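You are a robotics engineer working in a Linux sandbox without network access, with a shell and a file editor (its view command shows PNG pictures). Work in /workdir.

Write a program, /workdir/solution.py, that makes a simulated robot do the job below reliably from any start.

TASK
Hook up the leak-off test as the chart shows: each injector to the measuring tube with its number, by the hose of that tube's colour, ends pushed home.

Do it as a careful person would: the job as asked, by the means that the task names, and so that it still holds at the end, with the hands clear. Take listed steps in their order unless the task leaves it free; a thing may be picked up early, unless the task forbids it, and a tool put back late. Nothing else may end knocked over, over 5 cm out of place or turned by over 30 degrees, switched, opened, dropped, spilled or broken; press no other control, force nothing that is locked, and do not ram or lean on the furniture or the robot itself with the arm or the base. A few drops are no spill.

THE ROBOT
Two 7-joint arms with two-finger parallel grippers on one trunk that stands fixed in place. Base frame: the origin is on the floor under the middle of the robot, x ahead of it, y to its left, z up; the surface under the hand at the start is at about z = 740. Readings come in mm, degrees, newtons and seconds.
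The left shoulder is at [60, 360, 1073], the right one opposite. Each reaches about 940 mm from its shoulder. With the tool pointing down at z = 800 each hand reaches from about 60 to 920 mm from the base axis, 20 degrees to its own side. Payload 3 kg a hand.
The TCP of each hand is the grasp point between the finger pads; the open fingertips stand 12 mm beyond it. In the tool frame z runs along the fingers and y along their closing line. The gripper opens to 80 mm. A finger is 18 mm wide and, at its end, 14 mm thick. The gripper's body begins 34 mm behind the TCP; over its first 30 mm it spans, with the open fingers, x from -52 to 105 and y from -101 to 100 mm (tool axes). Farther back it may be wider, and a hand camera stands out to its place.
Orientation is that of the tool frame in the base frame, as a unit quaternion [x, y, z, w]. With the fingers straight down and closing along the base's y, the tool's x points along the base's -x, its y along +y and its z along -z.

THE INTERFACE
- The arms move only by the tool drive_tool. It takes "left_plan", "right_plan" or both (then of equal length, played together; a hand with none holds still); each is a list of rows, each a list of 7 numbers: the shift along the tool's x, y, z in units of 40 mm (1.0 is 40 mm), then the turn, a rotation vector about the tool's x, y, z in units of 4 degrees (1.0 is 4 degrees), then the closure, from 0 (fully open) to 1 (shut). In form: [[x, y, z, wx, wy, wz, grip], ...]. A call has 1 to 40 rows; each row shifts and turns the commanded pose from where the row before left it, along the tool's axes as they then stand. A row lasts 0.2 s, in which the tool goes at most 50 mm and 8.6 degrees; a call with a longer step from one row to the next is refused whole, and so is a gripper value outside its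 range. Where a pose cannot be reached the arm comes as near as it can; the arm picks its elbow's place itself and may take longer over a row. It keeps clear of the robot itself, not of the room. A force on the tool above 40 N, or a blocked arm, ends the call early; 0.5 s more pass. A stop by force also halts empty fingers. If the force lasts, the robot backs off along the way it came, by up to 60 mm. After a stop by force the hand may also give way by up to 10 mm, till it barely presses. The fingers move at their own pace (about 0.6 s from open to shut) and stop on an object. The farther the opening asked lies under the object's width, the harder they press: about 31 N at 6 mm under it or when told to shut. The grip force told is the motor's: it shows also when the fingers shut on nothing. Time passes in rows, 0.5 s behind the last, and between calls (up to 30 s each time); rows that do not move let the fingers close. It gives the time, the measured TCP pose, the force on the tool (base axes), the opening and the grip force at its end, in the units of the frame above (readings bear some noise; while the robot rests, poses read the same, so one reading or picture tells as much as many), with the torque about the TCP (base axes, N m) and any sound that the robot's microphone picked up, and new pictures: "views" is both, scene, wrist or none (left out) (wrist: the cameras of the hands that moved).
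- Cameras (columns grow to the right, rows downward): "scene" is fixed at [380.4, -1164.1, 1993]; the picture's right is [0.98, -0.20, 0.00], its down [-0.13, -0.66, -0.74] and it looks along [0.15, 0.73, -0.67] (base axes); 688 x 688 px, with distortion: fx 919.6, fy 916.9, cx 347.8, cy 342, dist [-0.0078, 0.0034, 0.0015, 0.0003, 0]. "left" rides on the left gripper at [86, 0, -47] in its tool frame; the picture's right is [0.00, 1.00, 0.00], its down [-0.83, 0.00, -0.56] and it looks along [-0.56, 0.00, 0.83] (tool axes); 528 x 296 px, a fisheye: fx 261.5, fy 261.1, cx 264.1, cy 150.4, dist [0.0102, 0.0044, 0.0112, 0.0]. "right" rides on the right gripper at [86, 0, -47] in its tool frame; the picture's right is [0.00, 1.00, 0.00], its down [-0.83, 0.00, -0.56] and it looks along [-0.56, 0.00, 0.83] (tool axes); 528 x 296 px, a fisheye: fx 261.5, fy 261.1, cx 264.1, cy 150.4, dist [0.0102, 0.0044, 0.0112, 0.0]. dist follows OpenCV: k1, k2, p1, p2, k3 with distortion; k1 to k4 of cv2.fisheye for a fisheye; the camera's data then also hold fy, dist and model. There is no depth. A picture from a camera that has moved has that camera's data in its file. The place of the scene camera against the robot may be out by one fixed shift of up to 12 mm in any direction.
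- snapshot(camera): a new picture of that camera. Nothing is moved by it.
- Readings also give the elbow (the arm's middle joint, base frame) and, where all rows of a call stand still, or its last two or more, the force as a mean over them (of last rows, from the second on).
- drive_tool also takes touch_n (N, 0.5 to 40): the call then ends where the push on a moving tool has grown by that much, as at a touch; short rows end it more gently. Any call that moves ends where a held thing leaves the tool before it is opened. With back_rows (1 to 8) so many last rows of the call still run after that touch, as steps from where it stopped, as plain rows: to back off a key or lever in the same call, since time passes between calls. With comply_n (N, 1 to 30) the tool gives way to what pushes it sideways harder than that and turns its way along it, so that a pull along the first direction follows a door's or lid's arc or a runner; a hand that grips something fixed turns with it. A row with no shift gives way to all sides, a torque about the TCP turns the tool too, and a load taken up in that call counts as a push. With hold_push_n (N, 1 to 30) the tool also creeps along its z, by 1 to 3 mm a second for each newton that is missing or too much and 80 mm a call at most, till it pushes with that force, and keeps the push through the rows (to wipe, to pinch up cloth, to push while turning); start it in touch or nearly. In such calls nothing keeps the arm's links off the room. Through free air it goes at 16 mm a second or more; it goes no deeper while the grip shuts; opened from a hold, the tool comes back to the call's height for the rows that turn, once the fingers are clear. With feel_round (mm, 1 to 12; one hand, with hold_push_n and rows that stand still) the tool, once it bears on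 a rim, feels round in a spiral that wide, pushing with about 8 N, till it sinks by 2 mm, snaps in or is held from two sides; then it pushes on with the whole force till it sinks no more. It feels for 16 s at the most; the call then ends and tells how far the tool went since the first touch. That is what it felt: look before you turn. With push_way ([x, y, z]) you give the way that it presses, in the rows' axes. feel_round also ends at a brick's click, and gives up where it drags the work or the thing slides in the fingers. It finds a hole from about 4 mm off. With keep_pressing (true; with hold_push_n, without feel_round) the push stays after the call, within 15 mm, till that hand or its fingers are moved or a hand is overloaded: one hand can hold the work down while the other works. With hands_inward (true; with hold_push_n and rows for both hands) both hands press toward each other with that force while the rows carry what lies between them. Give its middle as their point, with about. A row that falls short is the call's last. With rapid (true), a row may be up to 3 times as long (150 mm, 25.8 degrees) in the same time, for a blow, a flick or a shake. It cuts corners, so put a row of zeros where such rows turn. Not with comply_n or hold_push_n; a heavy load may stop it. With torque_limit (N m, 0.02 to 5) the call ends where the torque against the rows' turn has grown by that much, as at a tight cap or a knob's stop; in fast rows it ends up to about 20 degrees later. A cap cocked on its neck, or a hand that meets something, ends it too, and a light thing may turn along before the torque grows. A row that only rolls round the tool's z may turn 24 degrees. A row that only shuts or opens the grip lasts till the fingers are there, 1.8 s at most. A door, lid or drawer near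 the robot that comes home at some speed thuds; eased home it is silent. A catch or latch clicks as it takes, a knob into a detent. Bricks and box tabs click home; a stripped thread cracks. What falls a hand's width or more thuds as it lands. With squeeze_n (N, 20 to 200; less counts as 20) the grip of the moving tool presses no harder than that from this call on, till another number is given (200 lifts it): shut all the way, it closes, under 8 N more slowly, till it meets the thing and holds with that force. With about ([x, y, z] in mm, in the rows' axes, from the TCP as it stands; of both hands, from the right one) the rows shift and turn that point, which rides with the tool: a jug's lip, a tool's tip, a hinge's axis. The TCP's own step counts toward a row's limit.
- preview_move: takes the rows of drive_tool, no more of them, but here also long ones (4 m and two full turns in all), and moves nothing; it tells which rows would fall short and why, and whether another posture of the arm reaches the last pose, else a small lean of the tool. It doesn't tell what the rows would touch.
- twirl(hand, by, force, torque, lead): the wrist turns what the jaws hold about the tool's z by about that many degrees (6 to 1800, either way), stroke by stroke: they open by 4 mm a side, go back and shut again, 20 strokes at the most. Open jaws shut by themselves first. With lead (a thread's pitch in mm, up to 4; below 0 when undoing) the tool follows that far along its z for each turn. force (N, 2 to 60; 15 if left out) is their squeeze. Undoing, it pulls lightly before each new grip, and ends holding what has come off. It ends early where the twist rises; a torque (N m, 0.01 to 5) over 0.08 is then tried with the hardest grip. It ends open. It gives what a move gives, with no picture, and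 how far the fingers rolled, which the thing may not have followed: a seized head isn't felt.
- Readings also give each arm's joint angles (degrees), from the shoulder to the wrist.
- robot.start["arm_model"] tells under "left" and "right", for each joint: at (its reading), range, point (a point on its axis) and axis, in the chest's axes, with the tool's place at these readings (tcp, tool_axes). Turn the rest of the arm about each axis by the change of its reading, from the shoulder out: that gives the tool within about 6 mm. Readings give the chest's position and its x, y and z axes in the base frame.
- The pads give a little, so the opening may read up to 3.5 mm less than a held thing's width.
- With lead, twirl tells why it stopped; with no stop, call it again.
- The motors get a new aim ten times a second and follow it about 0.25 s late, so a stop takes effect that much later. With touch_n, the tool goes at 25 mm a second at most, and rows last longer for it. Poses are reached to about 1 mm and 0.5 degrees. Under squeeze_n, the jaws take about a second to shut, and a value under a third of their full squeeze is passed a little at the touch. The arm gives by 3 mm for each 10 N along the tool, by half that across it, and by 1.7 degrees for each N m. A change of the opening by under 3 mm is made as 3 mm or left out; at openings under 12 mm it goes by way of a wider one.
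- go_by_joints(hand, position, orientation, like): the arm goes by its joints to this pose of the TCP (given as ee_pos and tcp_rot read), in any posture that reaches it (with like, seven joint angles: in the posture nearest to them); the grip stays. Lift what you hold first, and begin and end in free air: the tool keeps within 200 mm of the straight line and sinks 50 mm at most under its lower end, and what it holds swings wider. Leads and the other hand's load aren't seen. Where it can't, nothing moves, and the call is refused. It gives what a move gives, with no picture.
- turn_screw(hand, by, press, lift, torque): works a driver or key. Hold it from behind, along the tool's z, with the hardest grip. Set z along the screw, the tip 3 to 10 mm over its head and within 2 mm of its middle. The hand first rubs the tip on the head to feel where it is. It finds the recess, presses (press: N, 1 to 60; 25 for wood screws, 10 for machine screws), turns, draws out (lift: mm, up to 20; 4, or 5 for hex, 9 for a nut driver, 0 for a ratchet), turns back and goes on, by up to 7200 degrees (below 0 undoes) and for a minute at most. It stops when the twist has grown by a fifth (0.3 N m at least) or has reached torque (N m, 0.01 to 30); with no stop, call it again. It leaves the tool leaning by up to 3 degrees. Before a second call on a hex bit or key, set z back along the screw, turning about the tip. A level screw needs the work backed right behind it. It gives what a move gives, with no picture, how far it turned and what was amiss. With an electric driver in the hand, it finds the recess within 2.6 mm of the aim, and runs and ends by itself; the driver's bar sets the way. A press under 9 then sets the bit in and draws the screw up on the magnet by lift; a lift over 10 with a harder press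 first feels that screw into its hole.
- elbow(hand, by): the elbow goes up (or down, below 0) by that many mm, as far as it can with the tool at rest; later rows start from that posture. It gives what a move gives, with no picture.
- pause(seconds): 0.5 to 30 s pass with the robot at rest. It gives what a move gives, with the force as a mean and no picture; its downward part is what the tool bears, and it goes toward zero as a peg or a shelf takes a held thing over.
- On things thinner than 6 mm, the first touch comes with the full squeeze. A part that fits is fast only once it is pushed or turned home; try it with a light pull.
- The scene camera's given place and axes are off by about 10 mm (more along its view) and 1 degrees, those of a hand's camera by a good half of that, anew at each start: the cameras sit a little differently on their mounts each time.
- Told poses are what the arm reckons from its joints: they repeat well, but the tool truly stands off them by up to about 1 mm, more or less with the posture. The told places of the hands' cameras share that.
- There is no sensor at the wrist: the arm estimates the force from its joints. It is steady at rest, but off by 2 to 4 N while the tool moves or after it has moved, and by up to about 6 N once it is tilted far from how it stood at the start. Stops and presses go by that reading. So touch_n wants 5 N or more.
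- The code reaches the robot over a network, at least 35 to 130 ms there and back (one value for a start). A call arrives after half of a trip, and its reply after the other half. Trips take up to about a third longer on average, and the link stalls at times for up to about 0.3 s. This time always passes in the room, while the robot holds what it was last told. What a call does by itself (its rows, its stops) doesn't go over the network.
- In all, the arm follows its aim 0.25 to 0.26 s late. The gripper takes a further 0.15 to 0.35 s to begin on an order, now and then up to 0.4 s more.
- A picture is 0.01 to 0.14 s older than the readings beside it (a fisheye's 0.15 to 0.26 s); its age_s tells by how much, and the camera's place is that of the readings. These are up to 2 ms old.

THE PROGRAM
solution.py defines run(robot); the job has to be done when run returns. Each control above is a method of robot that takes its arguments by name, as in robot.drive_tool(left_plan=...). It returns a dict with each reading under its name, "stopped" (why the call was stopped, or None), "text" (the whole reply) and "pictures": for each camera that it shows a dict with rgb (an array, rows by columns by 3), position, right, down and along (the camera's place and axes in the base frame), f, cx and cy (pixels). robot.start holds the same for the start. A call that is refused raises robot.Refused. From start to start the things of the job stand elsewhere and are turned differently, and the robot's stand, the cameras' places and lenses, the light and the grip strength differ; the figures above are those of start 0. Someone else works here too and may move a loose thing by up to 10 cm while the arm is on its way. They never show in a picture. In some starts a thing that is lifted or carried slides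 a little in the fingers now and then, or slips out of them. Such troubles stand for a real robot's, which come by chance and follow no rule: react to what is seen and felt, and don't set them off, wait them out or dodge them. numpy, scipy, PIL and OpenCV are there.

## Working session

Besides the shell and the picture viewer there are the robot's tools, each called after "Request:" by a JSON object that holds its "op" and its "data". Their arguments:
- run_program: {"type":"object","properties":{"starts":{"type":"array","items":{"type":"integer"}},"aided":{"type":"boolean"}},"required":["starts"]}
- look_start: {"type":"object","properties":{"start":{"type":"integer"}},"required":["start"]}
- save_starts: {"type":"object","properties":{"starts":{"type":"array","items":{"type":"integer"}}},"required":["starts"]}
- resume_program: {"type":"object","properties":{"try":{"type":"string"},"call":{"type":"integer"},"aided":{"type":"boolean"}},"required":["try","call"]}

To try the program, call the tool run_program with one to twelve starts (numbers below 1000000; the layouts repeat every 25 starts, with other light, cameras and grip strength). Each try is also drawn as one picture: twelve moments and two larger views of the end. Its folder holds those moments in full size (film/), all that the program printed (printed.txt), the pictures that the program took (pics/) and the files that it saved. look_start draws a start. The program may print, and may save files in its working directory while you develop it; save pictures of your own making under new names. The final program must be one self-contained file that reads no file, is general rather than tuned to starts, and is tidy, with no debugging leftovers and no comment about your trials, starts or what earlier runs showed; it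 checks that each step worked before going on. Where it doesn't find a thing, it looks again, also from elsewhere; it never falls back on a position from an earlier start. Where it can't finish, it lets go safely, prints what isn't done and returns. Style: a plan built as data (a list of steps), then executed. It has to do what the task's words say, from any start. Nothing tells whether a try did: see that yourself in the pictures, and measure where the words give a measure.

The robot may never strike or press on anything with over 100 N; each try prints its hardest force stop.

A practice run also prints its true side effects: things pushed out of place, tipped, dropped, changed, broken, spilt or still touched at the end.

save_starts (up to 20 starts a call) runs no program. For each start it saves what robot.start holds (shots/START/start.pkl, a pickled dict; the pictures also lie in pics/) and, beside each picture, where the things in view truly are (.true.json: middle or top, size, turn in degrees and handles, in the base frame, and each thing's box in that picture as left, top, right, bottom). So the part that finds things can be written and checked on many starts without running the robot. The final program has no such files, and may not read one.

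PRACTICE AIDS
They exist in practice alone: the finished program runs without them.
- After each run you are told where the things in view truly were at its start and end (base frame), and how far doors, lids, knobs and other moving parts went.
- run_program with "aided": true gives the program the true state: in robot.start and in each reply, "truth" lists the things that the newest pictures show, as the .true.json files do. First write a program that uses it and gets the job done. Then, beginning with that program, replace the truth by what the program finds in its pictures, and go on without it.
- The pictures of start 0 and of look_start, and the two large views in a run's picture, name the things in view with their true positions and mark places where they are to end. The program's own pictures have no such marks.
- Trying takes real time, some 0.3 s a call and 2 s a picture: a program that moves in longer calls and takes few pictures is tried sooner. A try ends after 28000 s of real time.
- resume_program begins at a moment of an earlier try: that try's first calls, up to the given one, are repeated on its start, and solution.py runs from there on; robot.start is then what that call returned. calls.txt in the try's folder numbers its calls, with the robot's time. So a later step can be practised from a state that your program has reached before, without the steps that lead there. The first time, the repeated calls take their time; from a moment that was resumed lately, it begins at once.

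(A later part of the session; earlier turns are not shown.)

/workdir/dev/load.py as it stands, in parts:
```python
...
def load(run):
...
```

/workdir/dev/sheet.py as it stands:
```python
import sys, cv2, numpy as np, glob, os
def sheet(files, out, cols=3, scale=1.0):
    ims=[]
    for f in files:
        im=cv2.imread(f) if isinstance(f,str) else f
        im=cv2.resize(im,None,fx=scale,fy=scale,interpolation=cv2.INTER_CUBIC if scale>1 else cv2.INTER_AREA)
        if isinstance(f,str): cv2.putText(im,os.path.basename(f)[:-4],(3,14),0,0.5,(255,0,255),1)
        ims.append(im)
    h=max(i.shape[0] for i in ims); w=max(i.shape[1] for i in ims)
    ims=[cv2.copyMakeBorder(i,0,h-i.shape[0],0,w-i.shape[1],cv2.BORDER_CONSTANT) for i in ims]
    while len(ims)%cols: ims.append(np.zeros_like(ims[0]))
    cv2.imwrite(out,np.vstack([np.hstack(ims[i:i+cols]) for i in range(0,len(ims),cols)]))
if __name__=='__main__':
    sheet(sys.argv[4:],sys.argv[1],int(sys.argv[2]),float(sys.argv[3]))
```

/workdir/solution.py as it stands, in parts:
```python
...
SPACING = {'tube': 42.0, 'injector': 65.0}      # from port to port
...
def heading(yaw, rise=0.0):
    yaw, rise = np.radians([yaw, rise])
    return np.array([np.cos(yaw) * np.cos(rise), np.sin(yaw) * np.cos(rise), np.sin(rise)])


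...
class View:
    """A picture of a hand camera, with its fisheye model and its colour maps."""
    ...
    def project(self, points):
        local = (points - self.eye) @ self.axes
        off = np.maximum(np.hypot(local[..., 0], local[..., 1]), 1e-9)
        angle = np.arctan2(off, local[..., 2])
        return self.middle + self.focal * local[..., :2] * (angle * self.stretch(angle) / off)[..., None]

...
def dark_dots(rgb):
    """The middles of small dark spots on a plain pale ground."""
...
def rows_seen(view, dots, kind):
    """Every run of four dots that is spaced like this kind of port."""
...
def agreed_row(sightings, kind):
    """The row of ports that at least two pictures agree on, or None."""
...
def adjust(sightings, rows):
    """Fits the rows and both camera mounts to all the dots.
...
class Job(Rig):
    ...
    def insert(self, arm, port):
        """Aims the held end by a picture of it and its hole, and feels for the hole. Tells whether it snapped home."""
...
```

Request:
{"op": "run_program", "data": {"starts": [309,310,311,313,316,321,322]}}

```text
start 309: the program ran to its end; ended at 772 s after 522 calls; force stops 0; side effects: none; picture: runs/030_start309/film.png
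truly, at the start (base frame, mm): red hose middle [526.0, -57.0, 744.0]; red hose end middle [507.0, 95.0, 747.0], turned 0.0 degrees; red hose end middle [556.0, 88.0, 747.0], turned -4.0 degrees; blue hose middle [625.0, 406.0, 743.0]; blue hose end middle [584.0, 261.0, 747.0], turned 161.0 degrees; blue hose end middle [633.0, 255.0, 747.0], turned 92.0 degrees; yellow hose middle [459.0, 315.0, 736.0]; yellow hose end middle [487.0, 166.0, 747.0], turned -157.0 degrees; yellow hose end middle [534.0, 185.0, 747.0], turned -157.0 degrees; green hose middle [594.0, -98.0, 744.0]; green hose end middle [615.0, 49.0, 747.0], turned 161.0 degrees; green hose end middle [665.0, 38.0, 747.0], turned 148.0 degrees
truly, at the end (base frame, mm): red hose middle [692.0, 79.0, 824.0]; red hose end middle [730.0, 33.0, 875.0], turned 92.0 degrees; red hose end middle [750.0, 147.0, 879.0], turned -146.0 degrees; blue hose middle [688.0, 101.0, 828.0]; blue hose end middle [750.0, 212.0, 878.0], turned 59.0 degrees; blue hose end middle [730.0, -9.0, 875.0], turned 89.0 degrees; yellow hose middle [691.0, 120.0, 843.0]; yellow hose end middle [731.0, -51.0, 875.0], turned -91.0 degrees; yellow hose end middle [750.0, 277.0, 879.0], turned -179.0 degrees; green hose middle [704.0, 126.0, 882.0]; green hose end middle [730.0, -92.0, 875.0], turned -92.0 degrees; green hose end middle [750.0, 342.0, 878.0], turned -144.0 degrees
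Setback: the dangling red end was missed

start 310: the program ran to its end; ended at 790 s after 540 calls; force stops 0; side effects: none; picture: runs/030_start310/film.png
truly, at the start (base frame, mm): red hose middle [466.0, -120.0, 740.0]; red hose end middle [495.0, 28.0, 747.0], turned -22.0 degrees; red hose end middle [541.0, 10.0, 747.0], turned -22.0 degrees; blue hose middle [610.0, 349.0, 746.0]; blue hose end middle [661.0, 209.0, 747.0], turned -107.0 degrees; blue hose end middle [678.0, 217.0, 748.0], turned -87.0 degrees; yellow hose middle [608.0, 222.0, 743.0]; yellow hose end middle [555.0, 83.0, 747.0], turned 159.0 degrees; yellow hose end middle [604.0, 69.0, 747.0], turned 162.0 degrees; green hose middle [564.0, -146.0, 743.0]; green hose end middle [607.0, -1.0, 747.0], turned 144.0 degrees; green hose end middle [651.0, -23.0, 747.0], turned -18.0 degrees
truly, at the end (base frame, mm): red hose middle [690.0, 0.0, 820.0]; red hose end middle [750.0, 47.0, 878.0], turned 34.0 degrees; red hose end middle [730.0, -67.0, 874.0], turned 87.0 degrees; blue hose middle [686.0, 11.0, 828.0]; blue hose end middle [750.0, 112.0, 878.0], turned 19.0 degrees; blue hose end middle [730.0, -109.0, 875.0], turned 89.0 degrees; yellow hose middle [681.0, 17.0, 844.0]; yellow hose end middle [750.0, 177.0, 879.0], turned -43.0 degrees; yellow hose end middle [731.0, -151.0, 875.0], turned -90.0 degrees; green hose middle [723.0, 20.0, 903.0]; green hose end middle [751.0, 242.0, 879.0], turned -145.0 degrees; green hose end middle [731.0, -193.0, 875.0], turned 84.0 degrees
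Setback: the dangling yellow end was missed
Setback: the dangling green end was missed

start 311: the program ran to its end; ended at 801 s after 550 calls; force stops 0; side effects: none; picture: runs/030_start311/film.png
truly, at the start (base frame, mm): red hose middle [639.0, -302.0, 743.0]; red hose end middle [548.0, -179.0, 747.0], turned 137.0 degrees; red hose end middle [593.0, -161.0, 747.0], turned 174.0 degrees; blue hose middle [713.0, 175.0, 743.0]; blue hose end middle [669.0, 39.0, 747.0], turned 10.0 degrees; blue hose end middle [715.0, 20.0, 747.0], turned 134.0 degrees; yellow hose middle [645.0, 47.0, 743.0]; yellow hose end middle [645.0, -79.0, 747.0], turned 9.0 degrees; yellow hose end middle [691.0, -99.0, 747.0], turned 152.0 degrees; green hose middle [703.0, -318.0, 745.0]; green hose end middle [691.0, -168.0, 747.0], turned 175.0 degrees; green hose end middle [741.0, -172.0, 747.0], turned 169.0 degrees
truly, at the end (base frame, mm): red hose middle [729.0, -100.0, 823.0]; red hose end middle [780.0, -167.0, 874.0], turned -92.0 degrees; red hose end middle [800.0, -53.0, 878.0], turned -145.0 degrees; blue hose middle [722.0, -80.0, 837.0]; blue hose end middle [800.0, 12.0, 878.0], turned -78.0 degrees; blue hose end middle [781.0, -209.0, 875.0], turned 90.0 degrees; yellow hose middle [715.0, -57.0, 873.0]; yellow hose end middle [800.0, 77.0, 878.0], turned -159.0 degrees; yellow hose end middle [780.0, -251.0, 875.0], turned -92.0 degrees; green hose middle [758.0, -78.0, 912.0]; green hose end middle [800.0, 143.0, 880.0], turned -145.0 degrees; green hose end middle [780.0, -293.0, 875.0], turned -91.0 degrees
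Setback: the dangling blue end was missed
Setback: the dangling yellow end points the wrong way

start 313: the program ran to its end; ended at 743 s after 511 calls; force stops 0; side effects: none; picture: runs/030_start313/film.png
truly, at the start (base frame, mm): red hose middle [635.0, -132.0, 744.0]; red hose end middle [672.0, -26.0, 747.0], turned 57.0 degrees; red hose end middle [721.0, -15.0, 747.0], turned -174.0 degrees; blue hose middle [715.0, 300.0, 746.0]; blue hose end middle [678.0, 164.0, 747.0], turned 30.0 degrees; blue hose end middle [725.0, 147.0, 747.0], turned 155.0 degrees; yellow hose middle [655.0, 264.0, 743.0]; yellow hose end middle [559.0, 147.0, 747.0], turned 107.0 degrees; yellow hose end middle [602.0, 122.0, 747.0], turned 144.0 degrees; green hose middle [504.0, -221.0, 738.0]; green hose end middle [556.0, -79.0, 747.0], turned -31.0 degrees; green hose end middle [601.0, -107.0, 747.0], turned -28.0 degrees
truly, at the end (base frame, mm): red hose middle [733.0, -48.0, 817.0]; red hose end middle [800.0, -3.0, 878.0], turned 30.0 degrees; red hose end middle [781.0, -117.0, 875.0], turned -88.0 degrees; blue hose middle [733.0, -36.0, 829.0]; blue hose end middle [780.0, -159.0, 875.0], turned -91.0 degrees; blue hose end middle [801.0, 62.0, 879.0], turned -158.0 degrees; yellow hose middle [738.0, -35.0, 844.0]; yellow hose end middle [800.0, 127.0, 878.0], turned 14.0 degrees; yellow hose end middle [780.0, -201.0, 875.0], turned 89.0 degrees; green hose middle [759.0, -21.0, 881.0]; green hose end middle [800.0, 193.0, 879.0], turned 34.0 degrees; green hose end middle [781.0, -243.0, 875.0], turned 89.0 degrees
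Setback: the dangling red end points the wrong way

start 316: the program ran to its end; ended at 707 s after 493 calls; force stops 0; side effects: none; picture: runs/030_start316/film.png
truly, at the start (base frame, mm): red hose middle [622.0, -185.0, 744.0]; red hose end middle [508.0, -88.0, 747.0], turned 22.0 degrees; red hose end middle [550.0, -50.0, 747.0], turned -144.0 degrees; blue hose middle [649.0, 293.0, 743.0]; blue hose end middle [597.0, 152.0, 747.0], turned 157.0 degrees; blue hose end middle [646.0, 142.0, 747.0], turned 88.0 degrees; yellow hose middle [443.0, 187.0, 728.0]; yellow hose end middle [497.0, 47.0, 747.0], turned -146.0 degrees; yellow hose end middle [538.0, 76.0, 747.0], turned -146.0 degrees; green hose middle [585.0, -233.0, 745.0]; green hose end middle [619.0, -83.0, 747.0], turned -37.0 degrees; green hose end middle [692.0, -121.0, 748.0], turned -120.0 degrees
truly, at the end (base frame, mm): red hose middle [693.0, -43.0, 828.0]; red hose end middle [730.0, -117.0, 875.0], turned -90.0 degrees; red hose end middle [750.0, -3.0, 879.0], turned -129.0 degrees; blue hose middle [690.0, -35.0, 826.0]; blue hose end middle [750.0, 62.0, 878.0], turned 16.0 degrees; blue hose end middle [729.0, -159.0, 875.0], turned 89.0 degrees; yellow hose middle [684.0, -33.0, 845.0]; yellow hose end middle [731.0, -201.0, 875.0], turned -91.0 degrees; yellow hose end middle [750.0, 128.0, 878.0], turned -158.0 degrees; green hose middle [711.0, -29.0, 912.0]; green hose end middle [750.0, 192.0, 878.0], turned -145.0 degrees; green hose end middle [731.0, -243.0, 875.0], turned -91.0 degrees

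start 321: the program ran to its end; ended at 777 s after 511 calls; force stops 0; side effects: none; picture: runs/030_start321/film.png
truly, at the start (base frame, mm): red hose middle [462.0, -183.0, 739.0]; red hose end middle [493.0, -35.0, 747.0], turned -23.0 degrees; red hose end middle [539.0, -55.0, 747.0], turned -23.0 degrees; blue hose middle [666.0, 353.0, 743.0]; blue hose end middle [630.0, 213.0, 747.0], turned 151.0 degrees; blue hose end middle [677.0, 199.0, 747.0], turned 155.0 degrees; yellow hose middle [510.0, 271.0, 743.0]; yellow hose end middle [516.0, 120.0, 747.0], turned 153.0 degrees; yellow hose end middle [565.0, 130.0, 747.0], turned -174.0 degrees; green hose middle [679.0, -198.0, 743.0]; green hose end middle [607.0, -70.0, 747.0], turned -160.0 degrees; green hose end middle [651.0, -47.0, 747.0], turned 31.0 degrees; hose chart middle [933.0, -63.0, 873.0], turned -85.0 degrees
truly, at the end (base frame, mm): red hose middle [691.0, -22.0, 823.0]; red hose end middle [750.0, 47.0, 878.0], turned 34.0 degrees; red hose end middle [730.0, -67.0, 874.0], turned -87.0 degrees; blue hose middle [692.0, 16.0, 830.0]; blue hose end middle [750.0, 112.0, 878.0], turned 11.0 degrees; blue hose end middle [730.0, -109.0, 876.0], turned 90.0 degrees; yellow hose middle [689.0, 21.0, 843.0]; yellow hose end middle [730.0, -151.0, 875.0], turned -91.0 degrees; yellow hose end middle [750.0, 177.0, 878.0], turned -179.0 degrees; green hose middle [713.0, 25.0, 905.0]; green hose end middle [730.0, -193.0, 875.0], turned 89.0 degrees; green hose end middle [750.0, 243.0, 879.0], turned 35.0 degrees
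Setback: the dangling red end was missed

start 322: the program ran to its end; ended at 752 s after 500 calls; force stops 0; side effects: none; picture: runs/030_start322/film.png
truly, at the start (base frame, mm): red hose middle [621.0, -33.0, 743.0]; red hose end middle [567.0, 108.0, 747.0], turned 32.0 degrees; red hose end middle [616.0, 118.0, 747.0], turned -177.0 degrees; blue hose middle [628.0, 395.0, 745.0]; blue hose end middle [687.0, 258.0, 747.0], turned -149.0 degrees; blue hose end middle [717.0, 274.0, 747.0], turned -147.0 degrees; yellow hose middle [622.0, 410.0, 745.0]; yellow hose end middle [553.0, 274.0, 747.0], turned -18.0 degrees; yellow hose end middle [593.0, 264.0, 747.0], turned 178.0 degrees; green hose middle [749.0, -107.0, 743.0]; green hose end middle [692.0, 19.0, 747.0], turned -152.0 degrees; green hose end middle [734.0, 47.0, 747.0], turned 39.0 degrees
truly, at the end (base frame, mm): red hose middle [754.0, 102.0, 829.0]; red hose end middle [780.0, 33.0, 875.0], turned 90.0 degrees; red hose end middle [800.0, 147.0, 878.0], turned 53.0 degrees; blue hose middle [727.0, 109.0, 826.0]; blue hose end middle [780.0, -9.0, 874.0], turned 90.0 degrees; blue hose end middle [800.0, 212.0, 879.0], turned 38.0 degrees; yellow hose middle [738.0, 122.0, 843.0]; yellow hose end middle [781.0, -51.0, 875.0], turned -91.0 degrees; yellow hose end middle [800.0, 277.0, 879.0], turned -178.0 degrees; green hose middle [761.0, 123.0, 899.0]; green hose end middle [780.0, -92.0, 875.0], turned -87.0 degrees; green hose end middle [800.0, 343.0, 880.0], turned -113.0 degrees
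```

```bash
cd /workdir && ls dev && ls runs/029_start203/pics | head -50 && cat runs/029_start203/pics/$(ls runs/029_start203/pics | grep json | sed -n 5p)
```

```text
build.sh
cam.py
debug.py
e1.py
e2.py
e3.py
e4.py
e5.py
e6.py
exp.sh
explib.py
fake.py
faults.py
kin.py
lg.sh
lib0.py
load.py
mont.py
ov.sh
pushes.sh
sheet.py
sub.py
t1.py
t10.py
t11.py
t12.py
t13.py
t14.py
t15.py
t16.py
t17.py
t18.py
t19.py
t2.py
t20.py
t21.py
t22.py
t23.py
t24.py
t25.py
t26.py
t27.py
t28.py
t29.py
t3.py
t30.py
t31.py
t32.py
t33.py
t34.py
t35.py
t36.py
t37.py
t38.py
t39.py
t4.py
t40.py
t41.py
t42.py
t43.py
t5.py
t6.py
t7.py
t8.py
t9.py
top.py
vs.sh
000_left.json
000_left.png
000_right.json
000_right.png
000_scene.json
000_scene.png
004_right.json
004_right.png
006_right.json
006_right.png
008_right.json
008_right.png
011_right.json
011_right.png
013_right.json
013_right.png
016_right.json
016_right.png
018_right.json
018_right.png
020_right.json
020_right.png
024_left.json
024_left.png
027_left.json
027_left.png
029_left.json
029_left.png
032_left.json
032_left.png
034_left.json
034_left.png
037_left.json
037_left.png
039_left.json
039_left.png
040_right.json
040_right.png
044_right.json
044_right.png
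047_right.json
047_right.png
049_right.json
049_right.png
063_left.json
063_left.png
065_left.json
065_left.png
067_left.json
067_left.png
{"position": [557.5, -190.9, 1021.8], "right": [-0.0014, 1.0, -0.0003], "down": [0.7158, 0.0012, 0.6983], "along": [0.6983, 0.0008, -0.7158], "f": 261.5, "cx": 264.1, "cy": 150.4, "fy": 261.1, "dist": [0.0102, 0.0044, 0.0112, 0.0], "model": "fisheye", "age_s": 0.245}
```

View /workdir/runs/029_start203/film.png

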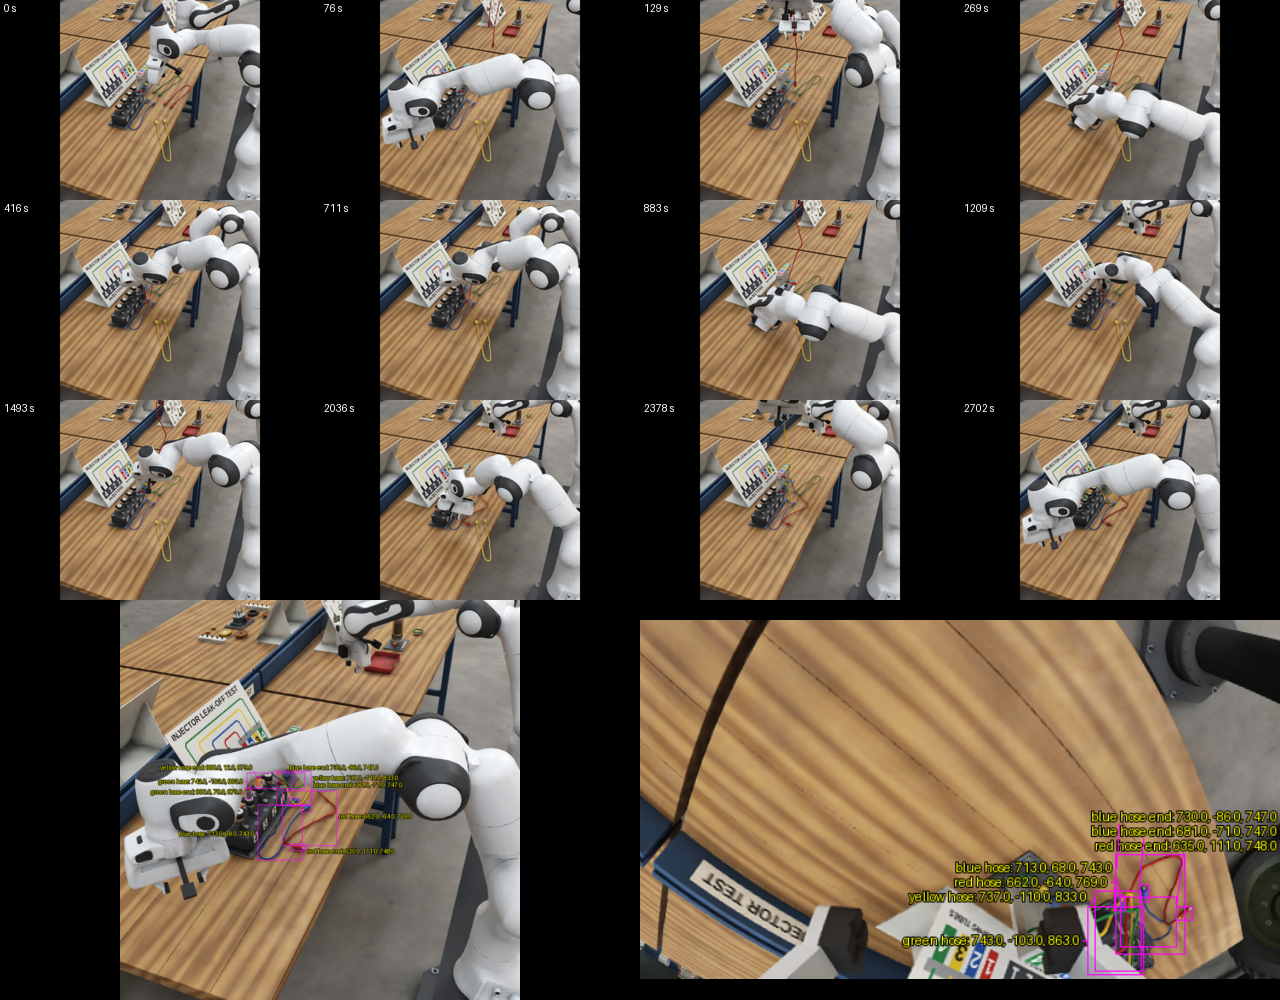

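```bash
cd /workdir && cat dev/load.py; cat > dev/t44.py <<'P'
import sys,glob,json,cv2,numpy as np
sys.path.insert(0,'/workdir')
import solution as S
from PIL import Image
def views(d):
    out=[];seenleft=False
    for f in sorted(glob.glob(d+'/pics/*.png'),key=lambda f:int(f.split('/')[-1].split('_')[0])):
        n,h=f.split('/')[-1][:-4].split('_')
        if n=='000' or h=='scene': continue
        if h=='left': seenleft=True
        elif seenleft: 
            out.pop(); break
        p=json.load(open(f[:-4]+'.json')); p['rgb']=np.array(Image.open(f).convert('RGB'))
        v=S.View(p,h,np.zeros(6)); v.name=n+h[0]; out.append(v)
    return out
if __name__=='__main__':
    vs=views(sys.argv[1]); ims=[]
    sight=[(v,S.dark_dots(v.rgb)) for v in vs]
    for v,d in sight:
        print(v.name,len(d),[(k,r.centre.round(0).tolist(),round(r.yaw,1)) for k in S.SPACING for r in S.rows_seen(v,d,k)])
        im=v.rgb[...,::-1].copy()
        for u,w in d: cv2.circle(im,(int(round(u)),int(round(w))),5,(255,0,255),1)
        cv2.putText(im,v.name,(4,16),0,0.5,(255,255,255),2); ims.append(im)
    while len(ims)%3: ims.append(ims[0]*0)
    cv2.imwrite('/tmp/sv.png',np.vstack([np.hstack(ims[i:i+3]) for i in range(0,len(ims),3)]))
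P
python3 dev/t44.py runs/029_start203
```

```text
import sys,pickle,json,time; sys.path.insert(0,'/workdir/dev')
from sheet import sheet
import glob
exec('\n\n'.join(open(f).read() for f in sorted(glob.glob('/workdir/src/*.py'))))
import re
def load(run):
    V={}
    for d in pickle.load(open(f'{run}/views.pkl','rb')):
        V[d['n']]=d
    def get(n):
        d=V[n]; pic=dict(d['pic'],rgb=cv2.imread(f'{run}/v{n:03d}.png')[:,:,::-1].copy())
        v=View(pic,d['hand'],d['mount'],[d['position']+corners(*b)@d['axes'].T for b in finger_boxes(d['opening'])]); v.d=d; v.n=n
        return v
    get.V=V
    line=[l for l in open(f'{run}/log.txt') if ' kit ' in l][-1]
    x=[float(a) for a in re.findall(r'-?\d+\.\d+',line)]
    class R: start=pickle.load(open('/workdir/shots/0/start.pkl','rb'))
    job=Job(R); job.rows=[Row('tube',np.array(x[:3]),x[3]),Row('injector',np.array(x[4:7]),x[7])]; job.number_ports(['green','yellow','blue','red'])
    return get,job
def tends(d,colour):
    T=d['truth'] or []
    hose=[np.array(c) for t in T if t['name']==colour+' hose' for c in t['corners']]; out=[]
    for t in T:
        if t['name']==colour+' hose end':
            c=np.array(t['centre']); h=min(hose,key=lambda p:gap(p,c)) if hose else c+Z
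            out.append((c,unit(c-h) if gap(h,c)<30 else None,t['tilt']))
    return out
004r 44 [('tube', [799.0, -235.0, 875.0], 0.4), ('injector', [804.0, 40.0, 865.0], 0.4), ('injector', [803.0, -25.0, 865.0], -0.4)]
006r 29 [('tube', [797.0, -234.0, 875.0], 0.7), ('injector', [803.0, -24.0, 865.0], 1.5)]
008r 27 [('tube', [797.0, -233.0, 875.0], 0.3), ('tube', [796.0, -273.0, 875.0], -1.0), ('tube', [796.0, -273.0, 875.0], -1.0)]
011r 33 [('tube', [800.0, -235.0, 875.0], 0.7)]
013r 28 [('tube', [796.0, -151.0, 875.0], -2.7), ('tube', [796.0, -151.0, 875.0], -2.7), ('tube', [796.0, -151.0, 875.0], -2.7), ('tube', [795.0, -194.0, 875.0], -1.5), ('tube', [795.0, -194.0, 875.0], -1.5), ('tube', [793.0, -235.0, 875.0], 0.3)]
016r 21 [('tube', [796.0, -235.0, 875.0], 0.4)]
018r 13 [('tube', [796.0, -234.0, 875.0], 0.7)]
020r 27 [('tube', [797.0, -233.0, 875.0], 0.3), ('injector', [803.0, -26.0, 865.0], 0.2)]
024l 31 [('injector', [791.0, 41.0, 865.0], 0.4)]
027l 20 []
029l 46 [('injector', [789.0, 34.0, 865.0], 0.0)]
032l 29 [('injector', [786.0, 43.0, 865.0], -0.2)]
034l 39 []
037l 43 [('tube', [780.0, -228.0, 875.0], 0.0), ('injector', [790.0, -31.0, 865.0], 1.2)]
```

View /tmp/sv.png

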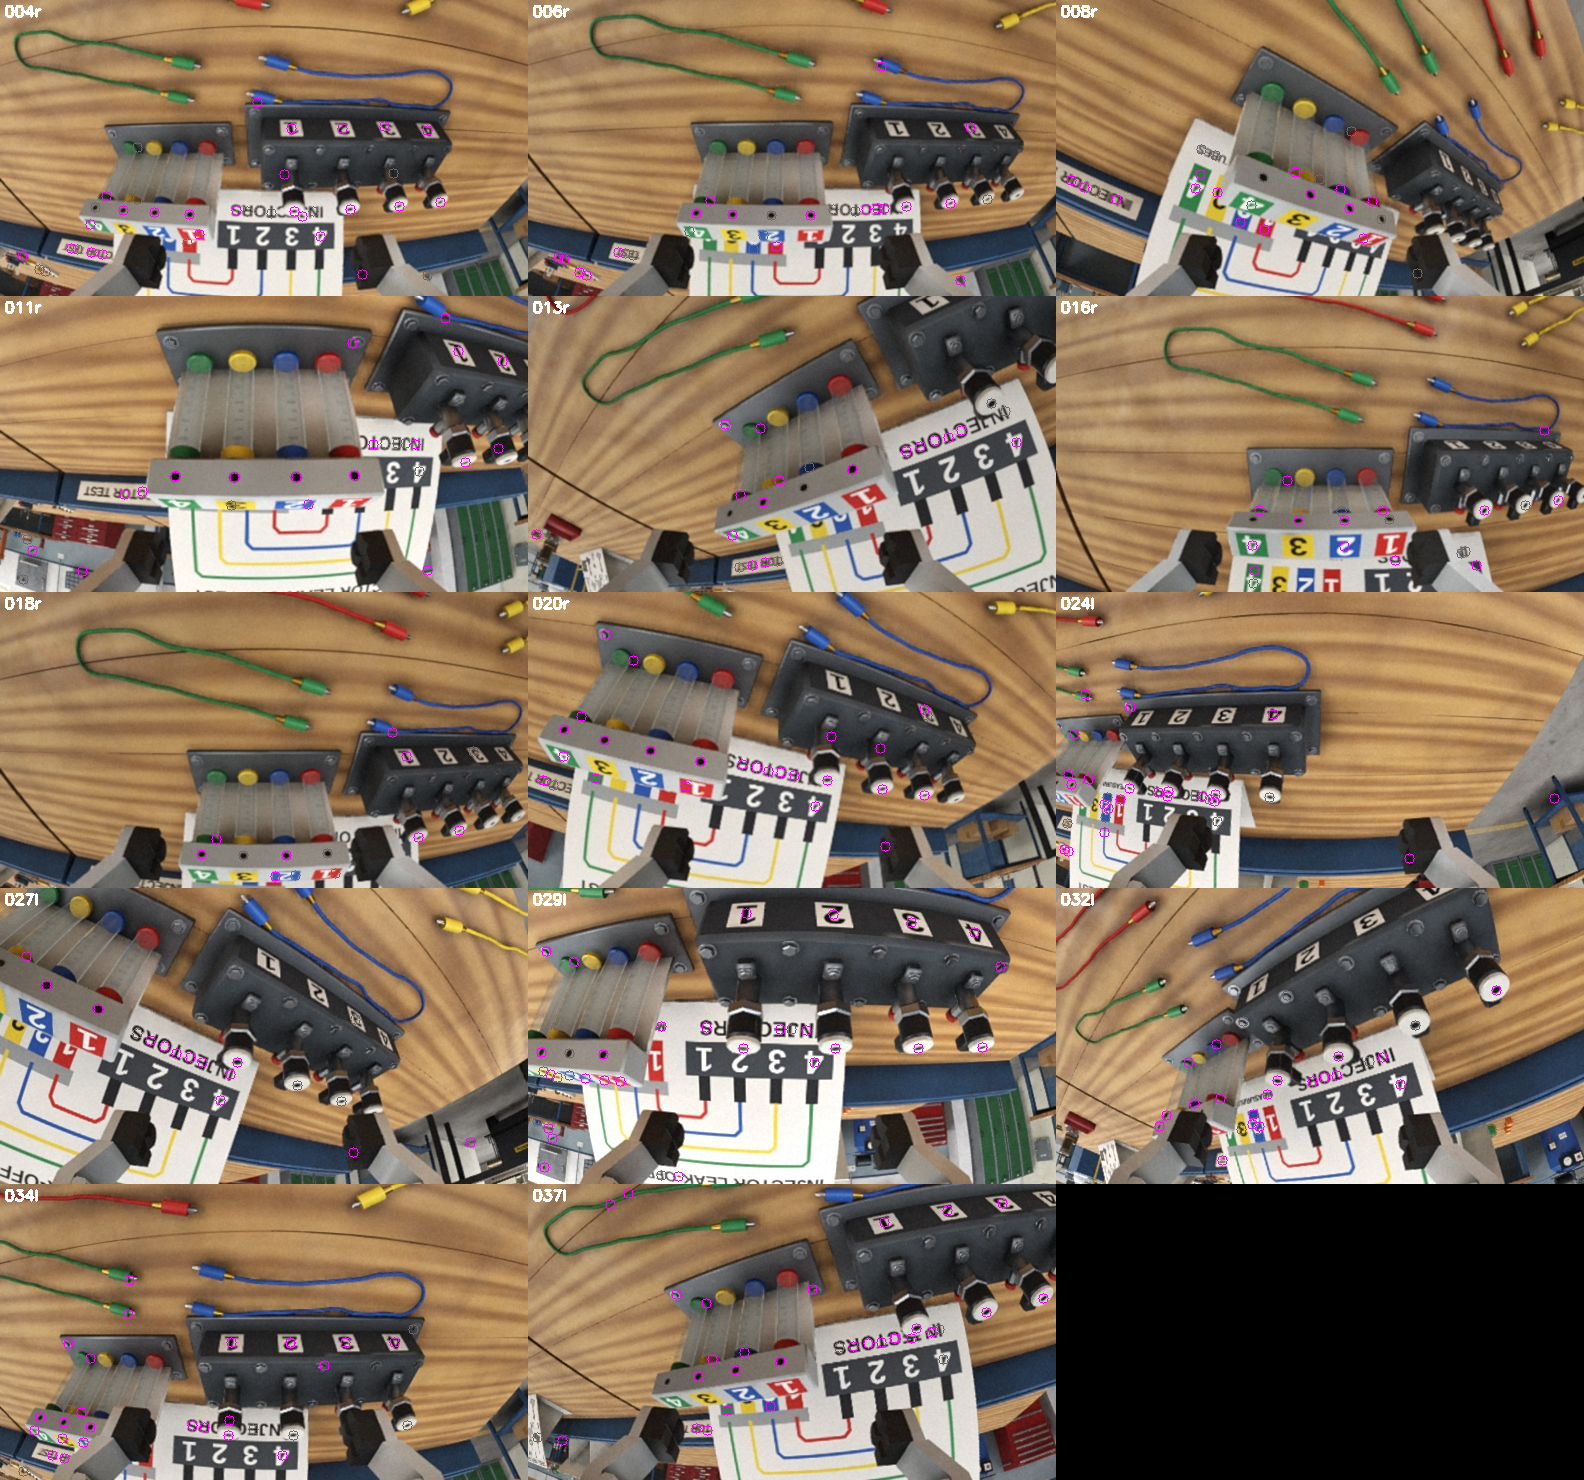

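```bash
cd /workdir && nproc && cat > dev/t45.py <<'P'
import sys,glob,pickle,numpy as np
sys.path.insert(0,'/workdir/dev'); sys.path.insert(0,'/workdir')
from t44 import views,S
from multiprocessing import Pool
def f(d):
    try:
        vs=views(d)
    except Exception as e: return d,None
    out=[]
    for v in vs:
        pic=dict(rgb=v.rgb,f=v.focal[0],fy=v.focal[1],cx=v.middle[0],cy=v.middle[1],dist=v.dist,position=v.told_eye,right=v.told_axes[:,0],down=v.told_axes[:,1],along=v.told_axes[:,2])
        out.append((pic,v.hand,S.dark_dots(v.rgb)))
    return d,out
ds=[d for d in sorted(glob.glob('runs/*_start*')) if int(d[5:8])>=int(sys.argv[1])]
R=dict(Pool(4).map(f,ds))
R={k:v for k,v in R.items() if v and len(v)>10}
pickle.dump(R,open('/tmp/surveys.pkl','wb'))
print({k[5:]:len(v) for k,v in R.items()})
P
python3 dev/t45.py 21; cat > dev/t46.py <<'P'
import sys,glob,pickle,numpy as np
sys.path.insert(0,'/workdir')
import solution as S
R=pickle.load(open('/tmp/surveys.pkl','rb'))
for d,L in R.items():
    sg=[(S.View(p,h,np.zeros(6)),dots) for p,h,dots in L]
    rows,m,c=S.adjust(sg,[S.agreed_row(sg,k) for k in S.SPACING])
    s=d[5:].ljust(13)
    for row in rows:
        pts=row.centre+np.outer(np.arange(-2,6)-1.5,S.heading(row.yaw+90))*S.SPACING[row.kind]
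        for gate in (1.5,):
            sup=sum((np.linalg.norm(v.project(pts)[:,None]-dots,axis=2).min(axis=1)<gate).astype(int) for v,dots in sg)
            s+=' '+str(sup).ljust(26)
        found=[(v,r) for v,dots in sg for r in S.rows_seen(v,dots,row.kind)]
        s+=str(row.centre.round(1)).ljust(24)
    print(s,c)
P
python3 dev/t46.py
```

```text
2
{'028_start112': 16, '028_start114': 16, '028_start115': 16, '028_start117': 15, '028_start118': 16, '028_start119': 16, '028_start120': 16, '028_start123': 15, '028_start124': 15, '028_start126': 16, '029_start200': 15, '029_start202': 15, '029_start203': 14, '029_start204': 16, '029_start205': 16, '029_start206': 14, '029_start207': 15, '029_start208': 15, '030_start309': 15, '030_start310': 15, '030_start311': 14, '030_start313': 15, '030_start316': 15, '030_start321': 16, '030_start322': 15}
028_start112  [ 0  0 11 12 14 15  0  0] [ 743.8 -130.2  874.6]   [ 0  0 15 12 11  6  0  0] [750.5 144.7 865.1]      {'left': 49, 'right': 47}
028_start114  [ 0  0 12 13 14 15  0  0] [743.9 -29.9 874.4]      [ 0  0 13 11 11  8  0  0] [750.2 245.1 864.7]      {'left': 52, 'right': 45}
028_start115  [ 0  0 13 13 14 15  1  0] [ 743.5 -129.6  874.3]   [ 0  0 13 13 11  9  0  0] [750.2 145.4 864.9]      {'left': 53, 'right': 48}
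028_start117  [ 0  0  9 11 11 13  0  1] [ 743.7 -129.3  874.8]   [ 0  0 14 12 11  7  0  0] [750.4 145.5 865.2]      {'left': 41, 'right': 51}
028_start118  [ 0  0 11 13 15 15  0  0] [ 743.8 -129.6  874.6]   [ 0  0 13 12 11  8  0  0] [749.3 145.2 865.1]      {'left': 53, 'right': 45}
028_start119  [ 0  0 11 13 12 14  0  0] [793.6 -29.4 874.5]      [ 0  0 13 12 10  7  0  0] [800.1 245.5 864.8]      {'left': 54, 'right': 44}
028_start120  [ 0  0 13 14 15 15  0  0] [ 743.7 -129.7  874.3]   [ 0  0 12 11 11  7  0  0] [749.8 145.  864.8]      {'left': 54, 'right': 44}
028_start123  [ 0  0 10 12 13 14  0  0] [ 743.  -179.1  873.6]   [ 0  0 12 13 12  9  0  0] [749.9  95.6 864.2]      {'left': 43, 'right': 52}
028_start124  [ 0  0 12 13 14 15  0  0] [ 743.7 -129.7  874.8]   [ 0  0 12 12 11  8  0  0] [750.3 145.1 865.3]      {'left': 48, 'right': 49}
028_start126  [ 0  0 10 11 12 13  0  0] [ 743.8 -230.4  874.9]   [ 0  0 11 10  9  7  0  0] [750.4  44.  865.7]      {'left': 45, 'right': 45}
029_start200  [ 0  0 12 13 13 14  0  0] [ 743.1 -130.2  874.7]   [ 0  0 13 11 10  7  0  0] [750.  144.9 864.7]      {'left': 44, 'right': 49}
029_start202  [ 0  0 11 13 13 15  0  0] [ 743.  -130.9  875. ]   [ 0  0 13 11 11  9  0  0] [750.1 143.9 865.4]      {'left': 47, 'right': 49}
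029_start203  [ 0  0 11 10 10 10  0  0] [ 793.6 -230.1  874.4]   [ 0  0  1 12 10  8  3  0] [800.1 -20.3 865.2]      {'left': 31, 'right': 49}
029_start204  [ 0  0 11 13 14 15  1  0] [ 744.  -128.7  874.3]   [ 0  0 12 12 11  7  0  0] [749.9 146.1 864.7]      {'left': 51, 'right': 44}
029_start205  [ 0  0 11 13 13 14  0  0] [ 793.8 -129.8  874.9]   [ 0  0 13 13 11  7  0  0] [800.2 144.9 865. ]      {'left': 53, 'right': 47}
029_start206  [ 0  0 10 11 11 13  1  0] [ 793.5 -230.1  874.9]   [ 0  0 12 11 11  8  0  0] [799.9  44.7 865.3]      {'left': 35, 'right': 52}
029_start207  [ 0  0 11 13 13 14  0  0] [ 743.2 -129.1  874.8]   [ 0  0 14 12 10  8  0  0] [749.7 145.4 865.1]      {'left': 46, 'right': 49}
029_start208  [ 0  0 11 11 13 14  0  0] [ 743.7 -130.1  875. ]   [ 0  1 14 13 10  6  0  0] [750.  144.7 865.2]      {'left': 43, 'right': 49}
030_start309  [ 0  0 11 12 12 15  0  0] [744.  -30.2 875.2]      [ 0  0 14 12 10  7  0  0] [750.1 244.9 865.2]      {'left': 45, 'right': 48}
030_start310  [ 0  0 12 13 14 15  0  0] [ 743.2 -130.   874.2]   [ 0  0 14 12 11  8  0  0] [749.7 144.6 864.7]      {'left': 48, 'right': 51}
030_start311  [ 0  0  9 10 11 12  0  0] [ 793.5 -230.2  874.8]   [ 0  0 12 11 11  8  0  0] [800.2  44.7 865. ]      {'left': 32, 'right': 52}
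030_start313  [ 0  0 11 12 13 14  0  0] [ 793.4 -179.5  874.6]   [ 0  0 13 12 11  8  0  0] [800.1  95.1 865.2]      {'left': 45, 'right': 49}
030_start316  [ 0  0 11 12 12 14  0  0] [ 743.5 -180.5  874.2]   [ 0  0 14 12 12  9  0  0] [750.3  94.3 864.3]      {'left': 44, 'right': 52}
030_start321  [ 0  0 12 13 14 15  0  0] [ 743.6 -130.   874.8]   [ 0  0 14 12 11  7  0  0] [750.  145.1 865.4]      {'left': 52, 'right': 46}
030_start322  [ 0  0 12 12 13 14  0  0] [794.3 -29.9 875. ]      [ 0  0 11  9  9  7  0  0] [800.7 245.  865.2]      {'left': 52, 'right': 38}
```

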